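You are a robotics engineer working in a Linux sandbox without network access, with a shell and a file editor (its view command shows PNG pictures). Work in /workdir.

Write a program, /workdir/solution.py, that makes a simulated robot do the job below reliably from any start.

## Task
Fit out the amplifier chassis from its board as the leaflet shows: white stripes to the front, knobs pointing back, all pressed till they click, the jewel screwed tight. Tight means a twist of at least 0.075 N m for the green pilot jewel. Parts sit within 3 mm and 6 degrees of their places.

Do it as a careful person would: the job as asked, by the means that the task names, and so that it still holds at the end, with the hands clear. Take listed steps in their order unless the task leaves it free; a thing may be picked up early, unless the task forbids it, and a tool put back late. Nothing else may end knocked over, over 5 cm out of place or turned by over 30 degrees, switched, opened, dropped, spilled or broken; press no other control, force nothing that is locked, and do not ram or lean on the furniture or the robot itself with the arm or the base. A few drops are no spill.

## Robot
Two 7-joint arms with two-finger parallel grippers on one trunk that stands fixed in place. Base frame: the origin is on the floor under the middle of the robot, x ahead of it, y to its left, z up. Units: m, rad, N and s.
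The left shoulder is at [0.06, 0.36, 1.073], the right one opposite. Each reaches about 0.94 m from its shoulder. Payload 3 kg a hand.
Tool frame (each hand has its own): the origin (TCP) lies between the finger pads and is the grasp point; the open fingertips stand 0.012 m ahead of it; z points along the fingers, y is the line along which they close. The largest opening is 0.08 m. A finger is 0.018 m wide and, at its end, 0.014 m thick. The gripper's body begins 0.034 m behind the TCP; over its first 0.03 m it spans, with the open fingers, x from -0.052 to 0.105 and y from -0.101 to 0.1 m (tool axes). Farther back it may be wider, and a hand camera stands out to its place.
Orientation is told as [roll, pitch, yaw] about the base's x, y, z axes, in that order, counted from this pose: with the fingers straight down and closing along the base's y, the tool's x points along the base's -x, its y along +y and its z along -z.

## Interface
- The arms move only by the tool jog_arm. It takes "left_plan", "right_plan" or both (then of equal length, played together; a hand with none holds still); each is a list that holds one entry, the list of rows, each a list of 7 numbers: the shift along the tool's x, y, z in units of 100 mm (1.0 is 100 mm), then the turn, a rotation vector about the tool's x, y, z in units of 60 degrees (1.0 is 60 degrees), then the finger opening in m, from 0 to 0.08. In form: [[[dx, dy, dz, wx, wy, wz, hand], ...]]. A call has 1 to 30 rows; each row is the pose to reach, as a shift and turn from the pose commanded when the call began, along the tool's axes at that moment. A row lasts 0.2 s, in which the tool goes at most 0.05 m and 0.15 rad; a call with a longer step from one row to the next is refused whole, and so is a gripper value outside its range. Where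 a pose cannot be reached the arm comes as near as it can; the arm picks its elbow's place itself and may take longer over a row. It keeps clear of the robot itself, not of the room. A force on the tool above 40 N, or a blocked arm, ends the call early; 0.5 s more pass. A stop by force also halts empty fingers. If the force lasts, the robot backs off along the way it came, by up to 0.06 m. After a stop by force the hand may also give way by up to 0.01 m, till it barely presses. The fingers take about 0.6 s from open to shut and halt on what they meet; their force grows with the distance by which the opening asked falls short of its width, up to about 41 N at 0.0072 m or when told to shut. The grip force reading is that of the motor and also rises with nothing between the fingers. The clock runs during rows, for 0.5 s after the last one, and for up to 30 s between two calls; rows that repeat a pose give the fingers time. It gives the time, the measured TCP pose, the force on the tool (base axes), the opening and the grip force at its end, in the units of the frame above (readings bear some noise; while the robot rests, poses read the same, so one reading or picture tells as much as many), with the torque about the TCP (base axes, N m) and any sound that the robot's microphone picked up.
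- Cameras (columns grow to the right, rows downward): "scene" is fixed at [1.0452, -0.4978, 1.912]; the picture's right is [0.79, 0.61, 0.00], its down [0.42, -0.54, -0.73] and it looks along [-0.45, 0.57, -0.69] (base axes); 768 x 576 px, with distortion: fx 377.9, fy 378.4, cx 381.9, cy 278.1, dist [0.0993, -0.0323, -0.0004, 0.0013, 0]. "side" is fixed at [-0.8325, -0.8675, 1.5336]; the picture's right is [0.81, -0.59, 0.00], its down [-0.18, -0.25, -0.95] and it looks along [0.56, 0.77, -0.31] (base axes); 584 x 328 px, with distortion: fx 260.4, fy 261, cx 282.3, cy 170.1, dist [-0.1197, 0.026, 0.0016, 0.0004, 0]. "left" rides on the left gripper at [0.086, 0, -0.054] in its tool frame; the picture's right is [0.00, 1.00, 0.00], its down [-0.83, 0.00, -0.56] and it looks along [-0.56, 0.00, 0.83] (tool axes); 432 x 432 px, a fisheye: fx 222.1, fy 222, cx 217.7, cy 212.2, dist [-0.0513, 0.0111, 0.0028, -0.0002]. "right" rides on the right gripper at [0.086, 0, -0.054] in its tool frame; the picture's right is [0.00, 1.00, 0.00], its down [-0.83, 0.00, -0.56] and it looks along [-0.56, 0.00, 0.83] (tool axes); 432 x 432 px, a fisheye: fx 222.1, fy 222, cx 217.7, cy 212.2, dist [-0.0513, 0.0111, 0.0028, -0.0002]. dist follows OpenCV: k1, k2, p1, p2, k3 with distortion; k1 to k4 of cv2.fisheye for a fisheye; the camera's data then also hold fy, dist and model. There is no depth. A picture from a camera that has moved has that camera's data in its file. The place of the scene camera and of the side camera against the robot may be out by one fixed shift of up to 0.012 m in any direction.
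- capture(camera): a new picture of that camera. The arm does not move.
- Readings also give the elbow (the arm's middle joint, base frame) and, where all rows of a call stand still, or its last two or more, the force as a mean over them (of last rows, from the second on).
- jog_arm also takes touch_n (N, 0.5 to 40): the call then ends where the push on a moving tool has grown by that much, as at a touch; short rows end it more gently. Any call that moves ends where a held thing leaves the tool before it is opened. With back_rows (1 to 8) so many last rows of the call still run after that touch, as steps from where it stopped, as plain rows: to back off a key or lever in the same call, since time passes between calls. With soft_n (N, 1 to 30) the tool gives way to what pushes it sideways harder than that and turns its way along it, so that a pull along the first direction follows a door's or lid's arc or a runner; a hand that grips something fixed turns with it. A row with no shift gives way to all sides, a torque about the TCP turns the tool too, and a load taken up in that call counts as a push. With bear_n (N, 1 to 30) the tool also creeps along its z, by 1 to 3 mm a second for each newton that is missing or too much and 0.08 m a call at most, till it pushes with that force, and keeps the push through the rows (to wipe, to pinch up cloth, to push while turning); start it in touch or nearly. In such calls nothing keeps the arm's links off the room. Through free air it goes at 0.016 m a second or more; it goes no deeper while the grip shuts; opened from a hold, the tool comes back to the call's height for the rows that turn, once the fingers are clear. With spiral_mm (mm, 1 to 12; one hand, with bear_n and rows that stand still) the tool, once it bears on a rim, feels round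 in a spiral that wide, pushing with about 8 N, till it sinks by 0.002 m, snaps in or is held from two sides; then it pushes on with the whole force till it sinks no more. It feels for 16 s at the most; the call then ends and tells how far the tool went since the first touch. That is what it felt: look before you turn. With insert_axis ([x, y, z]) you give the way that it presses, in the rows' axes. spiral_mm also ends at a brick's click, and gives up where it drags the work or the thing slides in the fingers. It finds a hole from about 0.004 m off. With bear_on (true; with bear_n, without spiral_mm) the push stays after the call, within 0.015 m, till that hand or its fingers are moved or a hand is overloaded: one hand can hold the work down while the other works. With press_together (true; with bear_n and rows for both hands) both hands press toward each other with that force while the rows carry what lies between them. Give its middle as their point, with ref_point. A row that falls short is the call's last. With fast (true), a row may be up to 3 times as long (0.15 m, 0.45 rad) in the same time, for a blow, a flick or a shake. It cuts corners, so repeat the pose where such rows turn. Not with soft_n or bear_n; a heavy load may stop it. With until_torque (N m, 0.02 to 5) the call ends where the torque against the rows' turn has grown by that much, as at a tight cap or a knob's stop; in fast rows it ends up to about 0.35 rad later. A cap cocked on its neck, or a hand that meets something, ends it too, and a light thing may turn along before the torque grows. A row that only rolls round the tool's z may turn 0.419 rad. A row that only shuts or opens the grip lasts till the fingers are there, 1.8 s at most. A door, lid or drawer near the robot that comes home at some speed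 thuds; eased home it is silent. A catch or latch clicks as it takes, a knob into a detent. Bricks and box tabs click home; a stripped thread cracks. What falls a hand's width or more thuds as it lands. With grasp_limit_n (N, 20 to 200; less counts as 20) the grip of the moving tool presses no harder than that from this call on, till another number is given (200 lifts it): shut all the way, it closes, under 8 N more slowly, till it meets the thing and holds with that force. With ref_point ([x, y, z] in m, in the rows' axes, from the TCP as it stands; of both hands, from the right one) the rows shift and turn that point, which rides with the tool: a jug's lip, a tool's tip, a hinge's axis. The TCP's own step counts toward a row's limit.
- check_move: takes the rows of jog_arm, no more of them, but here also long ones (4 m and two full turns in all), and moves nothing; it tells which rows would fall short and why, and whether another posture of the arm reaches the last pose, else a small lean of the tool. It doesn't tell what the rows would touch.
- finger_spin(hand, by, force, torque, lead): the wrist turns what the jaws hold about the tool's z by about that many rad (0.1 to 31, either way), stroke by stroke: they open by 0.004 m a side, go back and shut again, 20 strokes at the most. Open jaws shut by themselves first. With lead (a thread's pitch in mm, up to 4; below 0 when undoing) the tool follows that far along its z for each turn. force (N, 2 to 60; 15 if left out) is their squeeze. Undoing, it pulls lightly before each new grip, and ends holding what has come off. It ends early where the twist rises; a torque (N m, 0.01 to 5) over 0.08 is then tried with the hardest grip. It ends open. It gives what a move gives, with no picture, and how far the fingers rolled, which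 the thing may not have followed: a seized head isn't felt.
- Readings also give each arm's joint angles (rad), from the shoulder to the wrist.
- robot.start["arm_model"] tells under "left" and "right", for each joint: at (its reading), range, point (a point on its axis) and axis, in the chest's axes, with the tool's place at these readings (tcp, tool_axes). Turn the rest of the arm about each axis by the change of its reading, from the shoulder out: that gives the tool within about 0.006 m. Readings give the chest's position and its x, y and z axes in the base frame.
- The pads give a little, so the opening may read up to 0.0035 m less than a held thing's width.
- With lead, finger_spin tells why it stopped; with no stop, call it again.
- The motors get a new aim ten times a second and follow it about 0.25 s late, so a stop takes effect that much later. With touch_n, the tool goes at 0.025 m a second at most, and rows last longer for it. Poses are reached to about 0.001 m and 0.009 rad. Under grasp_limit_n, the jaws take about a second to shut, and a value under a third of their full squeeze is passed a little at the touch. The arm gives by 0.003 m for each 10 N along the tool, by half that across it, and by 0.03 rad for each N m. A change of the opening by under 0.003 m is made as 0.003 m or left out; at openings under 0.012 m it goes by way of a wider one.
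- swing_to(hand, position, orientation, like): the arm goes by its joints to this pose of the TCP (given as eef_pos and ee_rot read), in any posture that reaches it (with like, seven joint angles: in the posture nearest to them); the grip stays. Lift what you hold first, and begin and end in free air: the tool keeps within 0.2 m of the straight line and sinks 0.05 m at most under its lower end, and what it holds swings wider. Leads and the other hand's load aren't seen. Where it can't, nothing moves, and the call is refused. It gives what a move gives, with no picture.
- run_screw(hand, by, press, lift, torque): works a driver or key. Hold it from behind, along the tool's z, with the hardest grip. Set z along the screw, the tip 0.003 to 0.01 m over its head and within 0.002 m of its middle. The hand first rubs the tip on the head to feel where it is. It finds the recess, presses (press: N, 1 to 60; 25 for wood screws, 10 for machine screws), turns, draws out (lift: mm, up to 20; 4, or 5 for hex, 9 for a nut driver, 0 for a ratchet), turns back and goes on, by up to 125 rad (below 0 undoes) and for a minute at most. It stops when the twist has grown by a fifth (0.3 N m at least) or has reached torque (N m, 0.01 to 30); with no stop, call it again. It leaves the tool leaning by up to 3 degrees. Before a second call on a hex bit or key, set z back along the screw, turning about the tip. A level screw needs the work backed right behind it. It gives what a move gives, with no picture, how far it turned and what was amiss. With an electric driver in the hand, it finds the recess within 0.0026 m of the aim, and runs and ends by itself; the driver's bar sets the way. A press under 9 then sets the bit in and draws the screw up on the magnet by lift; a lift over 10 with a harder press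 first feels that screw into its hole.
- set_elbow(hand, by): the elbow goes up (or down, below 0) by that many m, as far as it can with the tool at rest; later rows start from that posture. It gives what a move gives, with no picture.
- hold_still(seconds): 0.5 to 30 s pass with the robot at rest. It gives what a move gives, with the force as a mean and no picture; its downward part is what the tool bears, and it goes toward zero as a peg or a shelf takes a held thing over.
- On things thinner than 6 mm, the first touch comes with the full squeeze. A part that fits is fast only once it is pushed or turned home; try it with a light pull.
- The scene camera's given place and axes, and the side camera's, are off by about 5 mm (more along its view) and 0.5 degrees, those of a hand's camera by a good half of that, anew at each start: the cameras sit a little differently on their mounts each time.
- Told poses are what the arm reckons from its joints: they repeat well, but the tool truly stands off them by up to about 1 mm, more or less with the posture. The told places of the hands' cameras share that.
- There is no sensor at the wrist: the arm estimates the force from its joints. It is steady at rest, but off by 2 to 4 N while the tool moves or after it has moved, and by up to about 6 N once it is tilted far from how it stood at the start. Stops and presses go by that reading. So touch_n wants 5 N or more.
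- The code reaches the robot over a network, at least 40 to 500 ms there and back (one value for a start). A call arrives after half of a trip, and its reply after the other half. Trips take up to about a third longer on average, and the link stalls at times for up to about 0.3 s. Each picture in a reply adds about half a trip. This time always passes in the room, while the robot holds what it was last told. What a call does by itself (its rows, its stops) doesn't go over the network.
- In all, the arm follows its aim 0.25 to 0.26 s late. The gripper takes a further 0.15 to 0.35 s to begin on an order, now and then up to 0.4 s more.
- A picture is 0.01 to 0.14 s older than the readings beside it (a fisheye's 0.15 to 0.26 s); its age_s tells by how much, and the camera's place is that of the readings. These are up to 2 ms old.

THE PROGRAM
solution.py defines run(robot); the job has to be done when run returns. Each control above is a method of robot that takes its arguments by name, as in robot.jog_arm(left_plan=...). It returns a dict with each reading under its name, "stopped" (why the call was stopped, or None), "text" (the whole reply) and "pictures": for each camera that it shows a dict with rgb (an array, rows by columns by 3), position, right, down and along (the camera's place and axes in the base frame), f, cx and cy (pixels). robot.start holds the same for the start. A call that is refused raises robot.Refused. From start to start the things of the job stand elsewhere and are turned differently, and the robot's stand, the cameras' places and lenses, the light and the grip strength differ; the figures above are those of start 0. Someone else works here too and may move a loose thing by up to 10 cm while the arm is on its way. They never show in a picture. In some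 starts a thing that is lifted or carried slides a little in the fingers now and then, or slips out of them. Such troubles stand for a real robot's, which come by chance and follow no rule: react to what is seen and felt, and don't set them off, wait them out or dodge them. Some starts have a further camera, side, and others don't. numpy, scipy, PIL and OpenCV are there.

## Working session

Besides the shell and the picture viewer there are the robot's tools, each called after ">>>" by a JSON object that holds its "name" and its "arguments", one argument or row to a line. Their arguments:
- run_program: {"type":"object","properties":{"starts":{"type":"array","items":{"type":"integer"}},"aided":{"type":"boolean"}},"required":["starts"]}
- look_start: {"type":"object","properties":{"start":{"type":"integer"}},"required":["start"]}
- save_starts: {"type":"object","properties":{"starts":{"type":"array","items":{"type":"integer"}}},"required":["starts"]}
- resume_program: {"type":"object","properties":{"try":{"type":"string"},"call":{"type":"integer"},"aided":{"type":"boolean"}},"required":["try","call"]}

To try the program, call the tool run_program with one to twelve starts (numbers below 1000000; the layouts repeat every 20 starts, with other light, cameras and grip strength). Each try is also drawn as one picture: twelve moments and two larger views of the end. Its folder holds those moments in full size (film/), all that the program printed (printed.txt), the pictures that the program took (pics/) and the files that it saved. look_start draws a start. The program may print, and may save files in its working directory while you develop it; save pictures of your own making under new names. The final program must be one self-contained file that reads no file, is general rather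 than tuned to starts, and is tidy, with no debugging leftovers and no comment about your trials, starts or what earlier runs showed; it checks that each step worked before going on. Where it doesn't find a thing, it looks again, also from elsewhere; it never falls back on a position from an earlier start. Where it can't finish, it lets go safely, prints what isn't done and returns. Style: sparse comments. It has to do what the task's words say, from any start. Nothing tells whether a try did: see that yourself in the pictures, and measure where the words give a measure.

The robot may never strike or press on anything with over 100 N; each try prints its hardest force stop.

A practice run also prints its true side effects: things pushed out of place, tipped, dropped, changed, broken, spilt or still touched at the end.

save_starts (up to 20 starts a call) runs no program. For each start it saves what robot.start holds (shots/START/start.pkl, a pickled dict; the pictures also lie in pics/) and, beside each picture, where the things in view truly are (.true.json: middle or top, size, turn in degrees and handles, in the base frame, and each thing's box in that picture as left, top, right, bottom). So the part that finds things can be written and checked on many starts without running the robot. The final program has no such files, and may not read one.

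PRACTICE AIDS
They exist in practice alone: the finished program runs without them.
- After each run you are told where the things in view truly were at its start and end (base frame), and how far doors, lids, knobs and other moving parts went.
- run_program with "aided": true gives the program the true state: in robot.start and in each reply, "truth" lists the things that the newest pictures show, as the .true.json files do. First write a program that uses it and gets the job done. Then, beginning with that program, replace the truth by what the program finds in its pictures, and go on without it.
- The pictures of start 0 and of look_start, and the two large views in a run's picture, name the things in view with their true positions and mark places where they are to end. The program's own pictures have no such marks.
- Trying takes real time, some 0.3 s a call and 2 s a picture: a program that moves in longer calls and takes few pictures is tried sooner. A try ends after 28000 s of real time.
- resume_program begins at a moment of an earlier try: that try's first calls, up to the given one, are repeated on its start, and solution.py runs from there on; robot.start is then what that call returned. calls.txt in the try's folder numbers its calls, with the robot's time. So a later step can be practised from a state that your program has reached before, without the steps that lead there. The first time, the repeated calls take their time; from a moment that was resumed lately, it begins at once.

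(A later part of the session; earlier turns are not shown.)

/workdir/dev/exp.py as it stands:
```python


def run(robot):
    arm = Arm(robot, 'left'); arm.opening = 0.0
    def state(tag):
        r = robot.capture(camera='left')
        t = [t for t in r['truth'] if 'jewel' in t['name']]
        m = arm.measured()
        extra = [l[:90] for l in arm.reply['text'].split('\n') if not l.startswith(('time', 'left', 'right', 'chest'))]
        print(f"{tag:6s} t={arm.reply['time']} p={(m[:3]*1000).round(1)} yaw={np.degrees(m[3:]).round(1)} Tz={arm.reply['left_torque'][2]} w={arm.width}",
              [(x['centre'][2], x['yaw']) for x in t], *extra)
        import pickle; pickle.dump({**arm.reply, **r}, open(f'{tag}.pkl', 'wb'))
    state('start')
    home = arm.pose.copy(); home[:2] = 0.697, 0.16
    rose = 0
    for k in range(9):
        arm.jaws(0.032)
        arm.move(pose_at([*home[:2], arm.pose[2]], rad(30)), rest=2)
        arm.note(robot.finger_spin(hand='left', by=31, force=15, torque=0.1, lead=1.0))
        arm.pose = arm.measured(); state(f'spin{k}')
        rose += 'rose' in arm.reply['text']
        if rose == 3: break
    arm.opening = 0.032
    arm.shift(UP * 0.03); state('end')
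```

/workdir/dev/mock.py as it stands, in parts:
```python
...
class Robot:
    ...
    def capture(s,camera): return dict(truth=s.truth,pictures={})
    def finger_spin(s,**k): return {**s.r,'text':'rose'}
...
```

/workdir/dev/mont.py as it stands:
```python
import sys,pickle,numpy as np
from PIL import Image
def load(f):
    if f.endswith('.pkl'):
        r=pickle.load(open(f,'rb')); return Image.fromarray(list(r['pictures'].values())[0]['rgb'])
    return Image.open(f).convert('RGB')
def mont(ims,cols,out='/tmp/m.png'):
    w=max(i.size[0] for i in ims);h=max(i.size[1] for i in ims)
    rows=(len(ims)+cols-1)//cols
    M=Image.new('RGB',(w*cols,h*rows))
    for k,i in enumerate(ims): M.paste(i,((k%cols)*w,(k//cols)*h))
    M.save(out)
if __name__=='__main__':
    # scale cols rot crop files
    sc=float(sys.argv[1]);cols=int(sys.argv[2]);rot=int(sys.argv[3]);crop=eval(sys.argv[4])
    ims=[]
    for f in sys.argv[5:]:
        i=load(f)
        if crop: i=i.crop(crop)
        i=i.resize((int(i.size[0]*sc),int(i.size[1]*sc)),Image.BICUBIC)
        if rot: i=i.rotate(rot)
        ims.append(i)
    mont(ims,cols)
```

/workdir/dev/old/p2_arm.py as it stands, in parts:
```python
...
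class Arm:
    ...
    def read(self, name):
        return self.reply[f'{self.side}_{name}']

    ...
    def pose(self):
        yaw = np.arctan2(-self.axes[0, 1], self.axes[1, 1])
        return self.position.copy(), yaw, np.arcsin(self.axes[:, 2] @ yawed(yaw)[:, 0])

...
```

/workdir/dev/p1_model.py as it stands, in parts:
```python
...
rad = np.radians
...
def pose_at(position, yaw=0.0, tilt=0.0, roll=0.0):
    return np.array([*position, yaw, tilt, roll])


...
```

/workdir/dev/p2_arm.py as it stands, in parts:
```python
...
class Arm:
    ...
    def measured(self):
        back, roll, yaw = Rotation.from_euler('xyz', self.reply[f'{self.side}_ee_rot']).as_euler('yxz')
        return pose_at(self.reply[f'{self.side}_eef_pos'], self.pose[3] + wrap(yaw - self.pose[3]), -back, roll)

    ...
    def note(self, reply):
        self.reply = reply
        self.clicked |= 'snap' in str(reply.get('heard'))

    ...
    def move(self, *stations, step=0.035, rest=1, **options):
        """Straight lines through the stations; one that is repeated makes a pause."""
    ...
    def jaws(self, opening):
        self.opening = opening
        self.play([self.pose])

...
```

>>> {"name": "resume_program", "arguments": {
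  "try": "013_start12",
  "call": 49,
  "aided": true
}}

```text
start 12: the program ran to its end; ended at 144 s after 15 calls; force stops 0; side effects: none; picture: runs/015_start12/film.png
truly, at the start (base frame, m): blue filter can middle [0.75, 0.365, 0.934], turned -65.0 degrees; brown-based rectifier valve middle [0.75, 0.29, 0.937], turned -120.0 degrees; tall power valve middle [0.825, 0.29, 0.947], turned -75.0 degrees; tall power valve middle [0.825, 0.365, 0.947], turned -110.0 degrees; small preamp valve middle [0.825, -0.172, 0.924], turned -90.0 degrees; small preamp valve middle [0.825, -0.227, 0.924], turned -90.0 degrees; small preamp valve middle [0.825, -0.282, 0.924], turned -90.0 degrees; valve shield middle [0.75, -0.172, 0.926], turned -90.0 degrees; valve shield middle [0.75, -0.227, 0.926], turned -90.0 degrees; valve shield middle [0.75, -0.282, 0.926], turned -90.0 degrees; oxblood pointer knob middle [0.68, 0.29, 0.904], turned -50.0 degrees; oxblood pointer knob middle [0.68, 0.365, 0.904], turned -115.0 degrees; green pilot jewel middle [0.68, -0.225, 0.903], turned -90.0 degrees; amplifier chassis middle [0.763, 0.05, 0.954], turned -90.0 degrees; amplifier kit board middle [0.755, 0.05, 0.894], turned -90.0 degrees
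truly, at the end (base frame, m): blue filter can middle [0.754, 0.365, 0.934], turned -65.0 degrees; brown-based rectifier valve middle [0.754, 0.29, 0.937], turned -120.0 degrees; tall power valve middle [0.829, 0.289, 0.947], turned -75.0 degrees; tall power valve middle [0.83, 0.364, 0.947], turned -110.0 degrees; small preamp valve middle [0.825, -0.172, 0.924], turned -90.0 degrees; small preamp valve middle [0.825, -0.227, 0.924], turned -90.0 degrees; small preamp valve middle [0.824, -0.282, 0.924], turned -90.0 degrees; valve shield middle [0.75, -0.172, 0.926], turned -90.0 degrees; valve shield middle [0.75, -0.227, 0.926], turned -90.0 degrees; valve shield middle [0.749, -0.282, 0.926], turned -90.0 degrees; oxblood pointer knob middle [0.683, 0.291, 0.904], turned -50.0 degrees; oxblood pointer knob middle [0.684, 0.366, 0.904], turned -115.0 degrees; green pilot jewel middle [0.7, 0.16, 0.957], turned -27.0 degrees; amplifier chassis middle [0.765, 0.05, 0.954], turned -91.0 degrees; amplifier kit board middle [0.757, 0.05, 0.894], turned -91.0 degrees; rechargeable cell middle [0.935, 0.23, 0.887], turned 180.0 degrees
start  t=83.7 p=[696.2 159.3 963.8] yaw=[-0.1  0.2  0.1] Tz=0.08 w=0.0195 [(0.958, -110.0)] the left tool went since the first touch: [-0.0008, -0.0024, -0.004] stopped in row 3 (left hand): it sank and bears again, or is held from two sides; the comm
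spin0  t=102.3 p=[698.2 161.4 965.4] yaw=[-55.6   1.    1.2] Tz=0.07 w=0.0324 [(0.957, 157.0)] fingers rolled: 1.134 strokes: 3 stopped: the twist at the wrist rose to the torque asked for
spin1  t=122.3 p=[699.  159.9 966.3] yaw=[-54.6   0.6   0.6] Tz=0.08 w=0.032 [(0.957, 67.0)] fingers rolled: 1.1 strokes: 3 stopped: the twist at the wrist rose to the torque asked for
spin2  t=141.9 p=[699.  161.8 968.1] yaw=[-58.    0.2   1.1] Tz=0.17 w=0.0316 [(0.957, -27.0)] fingers rolled: 1.117 strokes: 3 stopped: the twist at the wrist rose to the torque asked for
end    t=143.8 p=[699.5 161.6 998.6] yaw=[-58.    0.3   1. ] Tz=-0.18 w=0.0316 [(0.957, -27.0)]
```

```bash
cd /workdir; python3 - <<'EOF'
s=open('dev/exp.py').read()
s=s.replace("for k in range(9):","for k in range(32):").replace("rad(30)), rest=2","rad(50)), rest=1").replace("by=31","by=1.57").replace("arm.jaws(0.032)\n","arm.opening = 0.032\n        if k == 0: arm.jaws(0.032)\n")
s=s.replace("*extra)","*extra, flush=True)")
open('dev/exp.py','w').write(s)
EOF
cat dev/p1_model.py dev/p3_camera.py dev/p2_arm.py dev/exp.py > solution.py
```

```text
(no output)
```

>>> {"name": "resume_program", "arguments": {
  "try": "013_start12",
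  "call": 49,
  "aided": true
}}

```text
start 12: the program ran to its end; ended at 268 s after 46 calls; force stops 0; side effects: none; picture: runs/016_start12/film.png
truly, at the start (base frame, m): blue filter can middle [0.75, 0.365, 0.934], turned -65.0 degrees; brown-based rectifier valve middle [0.75, 0.29, 0.937], turned -120.0 degrees; tall power valve middle [0.825, 0.29, 0.947], turned -75.0 degrees; tall power valve middle [0.825, 0.365, 0.947], turned -110.0 degrees; small preamp valve middle [0.825, -0.172, 0.924], turned -90.0 degrees; small preamp valve middle [0.825, -0.227, 0.924], turned -90.0 degrees; small preamp valve middle [0.825, -0.282, 0.924], turned -90.0 degrees; valve shield middle [0.75, -0.172, 0.926], turned -90.0 degrees; valve shield middle [0.75, -0.227, 0.926], turned -90.0 degrees; valve shield middle [0.75, -0.282, 0.926], turned -90.0 degrees; oxblood pointer knob middle [0.68, 0.29, 0.904], turned -50.0 degrees; oxblood pointer knob middle [0.68, 0.365, 0.904], turned -115.0 degrees; green pilot jewel middle [0.68, -0.225, 0.903], turned -90.0 degrees; amplifier chassis middle [0.763, 0.05, 0.954], turned -90.0 degrees; amplifier kit board middle [0.755, 0.05, 0.894], turned -90.0 degrees
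truly, at the end (base frame, m): blue filter can middle [0.75, 0.365, 0.934], turned -65.0 degrees; brown-based rectifier valve middle [0.75, 0.29, 0.937], turned -120.0 degrees; tall power valve middle [0.825, 0.29, 0.947], turned -75.0 degrees; tall power valve middle [0.825, 0.365, 0.947], turned -110.0 degrees; small preamp valve middle [0.825, -0.172, 0.924], turned -90.0 degrees; small preamp valve middle [0.825, -0.227, 0.924], turned -90.0 degrees; small preamp valve middle [0.825, -0.282, 0.924], turned -90.0 degrees; valve shield middle [0.75, -0.172, 0.926], turned -90.0 degrees; valve shield middle [0.75, -0.227, 0.926], turned -90.0 degrees; valve shield middle [0.75, -0.282, 0.926], turned -90.0 degrees; oxblood pointer knob middle [0.68, 0.29, 0.904], turned -50.0 degrees; oxblood pointer knob middle [0.68, 0.365, 0.904], turned -115.0 degrees; green pilot jewel middle [0.697, 0.16, 0.955], turned -105.0 degrees; amplifier chassis middle [0.763, 0.05, 0.954], turned -90.0 degrees; amplifier kit board middle [0.755, 0.05, 0.894], turned -90.0 degrees; rechargeable cell middle [0.935, 0.19, 0.887], turned -176.0 degrees
start  t=83.7 p=[696.2 159.3 963.8] yaw=[-0.1  0.2  0.1] Tz=0.08 w=0.0195 [(0.958, -110.0)] the left tool went since the first touch: [-0.0008, -0.0024, -0.004] stopped in row 3 (left hand): it sank and bears again, or is held from two sides; the comm
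spin0  t=95.8 p=[697.6 158.9 963.2] yaw=[-40.3  -0.1  -0.1] Tz=-0.01 w=0.032 [(0.957, 160.0)] fingers rolled: 1.571 strokes: 2
spin1  t=108.1 p=[697.5 159.2 962.9] yaw=[-39.9   0.1  -0.1] Tz=-0.04 w=0.032 [(0.957, 70.0)] fingers rolled: 1.571 strokes: 2
spin2  t=120.4 p=[696.9 159.5 963.1] yaw=[-40.    0.2  -0.1] Tz=0.08 w=0.0316 [(0.957, -21.0)] fingers rolled: 1.571 strokes: 2
spin3  t=132.4 p=[697.3 159.  962.8] yaw=[-39.9   0.1   0.1] Tz=0.06 w=0.032 [(0.957, -111.0)] fingers rolled: 1.571 strokes: 2
spin4  t=144.7 p=[697.4 158.9 962.5] yaw=[-40.1  -0.4   0.1] Tz=0.05 w=0.032 [(0.956, 159.0)] fingers rolled: 1.571 strokes: 2
spin5  t=156.6 p=[697.3 159.1 962.3] yaw=[-40.1   0.1  -0.1] Tz=0.02 w=0.0316 [(0.956, 69.0)] fingers rolled: 1.571 strokes: 2
spin6  t=168.9 p=[697.7 158.9 962.1] yaw=[-39.8  -0.1   0. ] Tz=0.09 w=0.0316 [(0.956, -21.0)] fingers rolled: 1.571 strokes: 2
spin7  t=180.9 p=[697.5 158.7 961.7] yaw=[-39.8   0.2   0. ] Tz=0.0 w=0.0316 [(0.956, -111.0)] fingers rolled: 1.571 strokes: 2
spin8  t=192.9 p=[697.4 159.1 961.5] yaw=[-40.3  -0.1   0.2] Tz=0.05 w=0.032 [(0.955, 159.0)] fingers rolled: 1.571 strokes: 2
spin9  t=205.2 p=[697.6 159.9 961.9] yaw=[-40.   -0.1   0. ] Tz=0.07 w=0.032 [(0.955, 68.0)] fingers rolled: 1.571 strokes: 2
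spin10 t=217.1 p=[697.1 159.3 961. ] yaw=[-39.9  -0.   -0.1] Tz=-0.07 w=0.0316 [(0.955, -22.0)] fingers rolled: 1.571 strokes: 2
spin11 t=235.9 p=[697.1 159.6 960.8] yaw=[-28.4   0.4   0. ] Tz=0.04 w=0.032 [(0.955, -101.0)] fingers rolled: 1.1 strokes: 3 stopped: the twist at the wrist rose to the torque asked for
spin12 t=251.5 p=[697.  159.8 960.8] yaw=[43.5  0.  -0.1] Tz=-0.02 w=0.032 [(0.955, -107.0)] fingers rolled: 0.035 strokes: 2 stopped: the twist at the wrist rose to the torque asked for
spin13 t=265.1 p=[697.2 160.1 960.8] yaw=[48.1 -0.  -0.1] Tz=-0.08 w=0.0316 [(0.955, -105.0)] fingers rolled: 0.035 strokes: 2 stopped: the twist at the wrist rose to the torque asked for
end    t=267.0 p=[696.7 160.  990.8] yaw=[48.1 -0.  -0.1] Tz=0.03 w=0.0316 [(0.955, -105.0)]
```

```bash
cd /workdir; tail -14 runs/016_start12/calls.txt; cat > dev/exp.py <<'EOF'


def run(robot):
    arm = Arm(robot, 'left'); arm.opening = 0.032
    def state(tag):
        r = robot.capture(camera='left')
        t = [t for t in r['truth'] if 'jewel' in t['name']]
        m = arm.measured()
        extra = [l[:90] for l in arm.reply['text'].split('\n') if not l.startswith(('time', 'left', 'right', 'chest'))]
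        print(f"{tag:6s} t={arm.reply['time']} z={(m[2]*1000).round(1)} yaw={np.degrees(m[3]).round(1)} Tz={arm.reply['left_torque'][2]} w={arm.width}",
              [(x['centre'][2], x['yaw']) for x in t], *extra, flush=True)
    state('start')
    home = arm.pose.copy(); home[:2] = 0.697, 0.16
    for tq in (0.05, 0.07, 0.079, 0.09, 0.11, 0.13, 0.15, 0.18, 0.21, 0.25, 0.3, 0.35, 0.4, 0.5, 0.6):
        arm.move(pose_at(home[:3], rad(40)), rest=1)
        arm.note(robot.finger_spin(hand='left', by=1.0, force=15, torque=tq, lead=1.0))
        arm.pose = arm.measured(); state(f'{tq}')
EOF
cat dev/p1_model.py dev/p3_camera.py dev/p2_arm.py dev/exp.py > solution.py
```

```text
82 209.2 s jog_arm
83 217.1 s finger_spin
84 217.4 s capture
85 221.2 s jog_arm
86 235.9 s finger_spin
87 236.1 s capture
88 239.4 s jog_arm
89 251.5 s finger_spin
90 251.8 s capture
91 253.1 s jog_arm
92 265.1 s finger_spin
93 265.3 s capture
94 267.0 s jog_arm
95 267.4 s capture
```

>>> {"name": "resume_program", "arguments": {
  "try": "016_start12",
  "call": 83,
  "aided": true
}}

```text
start 12: the program ran to its end; ended at 410 s after 46 calls; force stops 0; side effects: none; picture: runs/017_start12/film.png
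truly, at the start (base frame, m): blue filter can middle [0.75, 0.365, 0.934], turned -65.0 degrees; brown-based rectifier valve middle [0.75, 0.29, 0.937], turned -120.0 degrees; tall power valve middle [0.825, 0.29, 0.947], turned -75.0 degrees; tall power valve middle [0.825, 0.365, 0.947], turned -110.0 degrees; small preamp valve middle [0.825, -0.172, 0.924], turned -90.0 degrees; small preamp valve middle [0.825, -0.227, 0.924], turned -90.0 degrees; small preamp valve middle [0.825, -0.282, 0.924], turned -90.0 degrees; valve shield middle [0.75, -0.172, 0.926], turned -90.0 degrees; valve shield middle [0.75, -0.227, 0.926], turned -90.0 degrees; valve shield middle [0.75, -0.282, 0.926], turned -90.0 degrees; oxblood pointer knob middle [0.68, 0.29, 0.904], turned -50.0 degrees; oxblood pointer knob middle [0.68, 0.365, 0.904], turned -115.0 degrees; green pilot jewel middle [0.68, -0.225, 0.903], turned -90.0 degrees; amplifier chassis middle [0.763, 0.05, 0.954], turned -90.0 degrees; amplifier kit board middle [0.755, 0.05, 0.894], turned -90.0 degrees
truly, at the end (base frame, m): blue filter can middle [0.75, 0.365, 0.934], turned -65.0 degrees; brown-based rectifier valve middle [0.75, 0.29, 0.937], turned -120.0 degrees; tall power valve middle [0.825, 0.29, 0.947], turned -75.0 degrees; tall power valve middle [0.825, 0.365, 0.947], turned -110.0 degrees; small preamp valve middle [0.825, -0.172, 0.924], turned -90.0 degrees; small preamp valve middle [0.825, -0.227, 0.924], turned -90.0 degrees; small preamp valve middle [0.825, -0.282, 0.924], turned -90.0 degrees; valve shield middle [0.75, -0.172, 0.926], turned -90.0 degrees; valve shield middle [0.75, -0.227, 0.926], turned -90.0 degrees; valve shield middle [0.75, -0.282, 0.926], turned -90.0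 degrees; oxblood pointer knob middle [0.68, 0.29, 0.904], turned -50.0 degrees; oxblood pointer knob middle [0.68, 0.365, 0.904], turned -115.0 degrees; green pilot jewel middle [0.697, 0.16, 0.955], turned -110.0 degrees; amplifier chassis middle [0.763, 0.05, 0.954], turned -90.0 degrees; amplifier kit board middle [0.755, 0.05, 0.894], turned -90.0 degrees; rechargeable cell middle [0.935, 0.19, 0.887], turned -176.0 degrees
start  t=217.1 z=961.2 yaw=-39.9 Tz=-0.07 w=0.0316 [(0.955, -22.0)] fingers rolled: 1.571 strokes: 2
0.05   t=229.1 z=960.9 yaw=-17.1 Tz=0.11 w=0.0316 [(0.955, -79.0)] fingers rolled: 0.995 strokes: 1
0.07   t=244.8 z=961.5 yaw=24.2 Tz=-0.06 w=0.032 [(0.955, -98.0)] fingers rolled: 0.192 strokes: 2 stopped: the twist at the wrist rose to the torque asked for
0.079  t=258.8 z=961.5 yaw=38.4 Tz=0.08 w=0.0324 [(0.955, -107.0)] fingers rolled: 0.017 strokes: 2 stopped: the twist at the wrist rose to the torque asked for
0.09   t=273.0 z=961.3 yaw=37.7 Tz=0.04 w=0.0324 [(0.955, -110.0)] fingers rolled: 0.035 strokes: 2 stopped: the twist at the wrist rose to the torque asked for
0.11   t=286.6 z=961.3 yaw=35.6 Tz=0.04 w=0.0324 [(0.955, -110.0)] fingers rolled: 0.035 strokes: 2 stopped: the twist at the wrist rose to the torque asked for
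0.13   t=300.3 z=961.3 yaw=34.8 Tz=0.02 w=0.0324 [(0.955, -110.0)] fingers rolled: 0.035 strokes: 2 stopped: the twist at the wrist rose to the torque asked for
0.15   t=314.1 z=961.3 yaw=33.6 Tz=-0.07 w=0.0324 [(0.955, -110.0)] fingers rolled: 0.035 strokes: 2 stopped: the twist at the wrist rose to the torque asked for
0.18   t=332.3 z=961.4 yaw=-21.8 Tz=-0.18 w=0.0324 [(0.955, -110.0)] fingers rolled: 0.995 strokes: 2
0.21   t=343.5 z=960.8 yaw=-17.4 Tz=-0.02 w=0.0324 [(0.955, -110.0)] fingers rolled: 0.995 strokes: 1
0.25   t=355.7 z=960.6 yaw=-17.5 Tz=-0.03 w=0.0324 [(0.955, -110.0)] fingers rolled: 0.995 strokes: 1
0.3    t=367.3 z=961.3 yaw=-17.1 Tz=0.07 w=0.0324 [(0.955, -110.0)] fingers rolled: 0.995 strokes: 1
0.35   t=378.6 z=961.7 yaw=-17.2 Tz=0.03 w=0.0324 [(0.955, -110.0)] fingers rolled: 0.995 strokes: 1
0.4    t=389.3 z=960.7 yaw=-17.4 Tz=0.0 w=0.0324 [(0.955, -110.0)] fingers rolled: 0.995 strokes: 1
0.5    t=399.4 z=960.6 yaw=-17.3 Tz=0.0 w=0.0324 [(0.955, -110.0)] fingers rolled: 0.995 strokes: 1
0.6    t=409.5 z=961.6 yaw=-17.4 Tz=-0.07 w=0.0324 [(0.955, -110.0)] fingers rolled: 0.995 strokes: 1
```

```bash
cd /workdir; ls /tmp/*.png | head -40; ls runs/00[2-6]_start0 runs/003_start0/pics | head -80
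```

```text
/tmp/a.png
/tmp/b.png
/tmp/m.png
/tmp/m1.png
runs/002_start0:
calls.txt
film
film.png
leaf0.pkl
leaf1.pkl
leaf10.pkl
leaf11.pkl
leaf2.pkl
leaf3.pkl
leaf4.pkl
leaf5.pkl
leaf6.pkl
leaf7.pkl
leaf8.pkl
leaf9.pkl
leaf_all.pkl
pics
printed.txt
solution.py

runs/003_start0:
calls.txt
film
film.png
l0.pkl
pics
printed.txt
solution.py

runs/003_start0/pics:
000_left.json
000_left.png
000_right.json
000_right.png
000_scene.json
000_scene.png
000_side.json
000_side.png
003_left.json
003_left.png

runs/004_start0:
calls.txt
film
film.png
l0.pkl
l1.pkl
l10.pkl
l11.pkl
l12.pkl
l13.pkl
l2.pkl
l3.pkl
l4.pkl
l5.pkl
l6.pkl
l7.pkl
l8.pkl
l9.pkl
pics
printed.txt
r0.pkl
r1.pkl
r2.pkl
r3.pkl
r4.pkl
r5.pkl
r6.pkl
r7.pkl
solution.py

runs/005_start0:
calls.txt
film
film.png
front.pkl
front2.pkl
pics
printed.txt
```

```bash
cd /workdir; python3 dev/mont.py 0.5 6 0 None runs/002_start0/leaf{0..11}.pkl; cp /tmp/m.png /tmp/m1.png; python3 dev/mont.py 2.2 1 180 None runs/003_start0/l0.pkl
```

```text
(no output)
```

View /tmp/m.png

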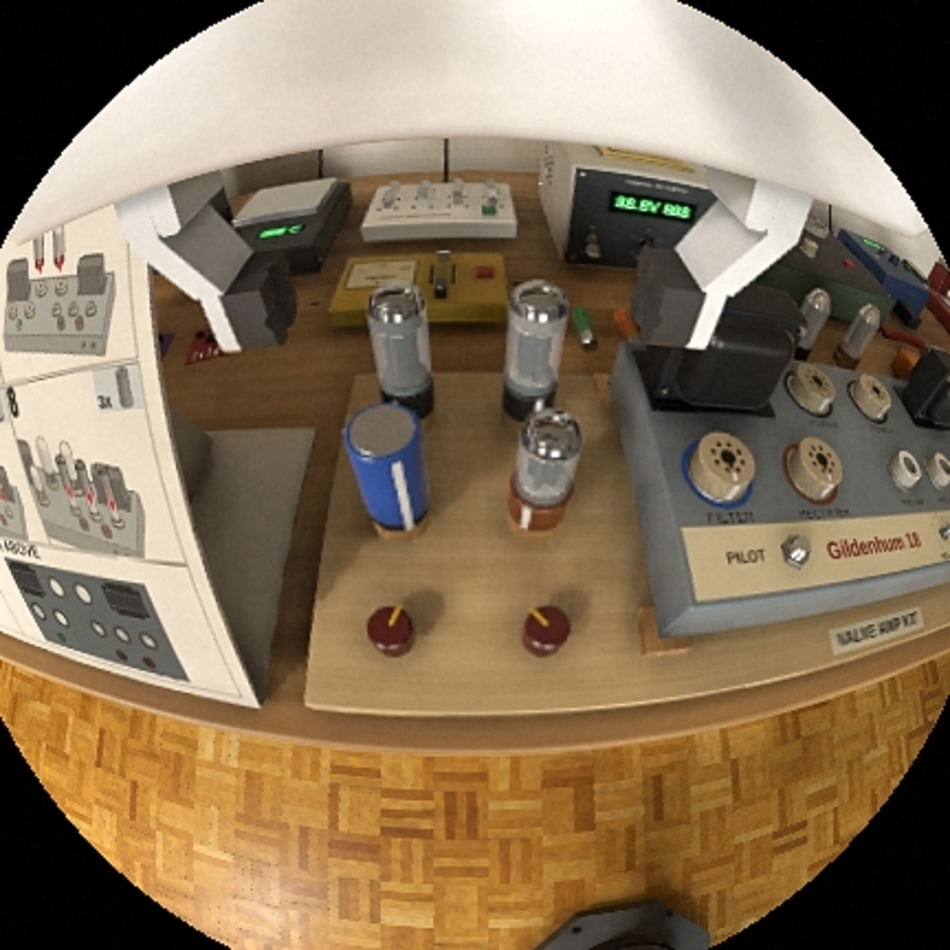

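```bash
cd /workdir; cp /tmp/m1.png /tmp/m.png; python3 - <<'EOF'
from PIL import Image
Image.open('/tmp/m.png').rotate(180).save('/tmp/m.png')
EOF
```

```text
(no output)
```

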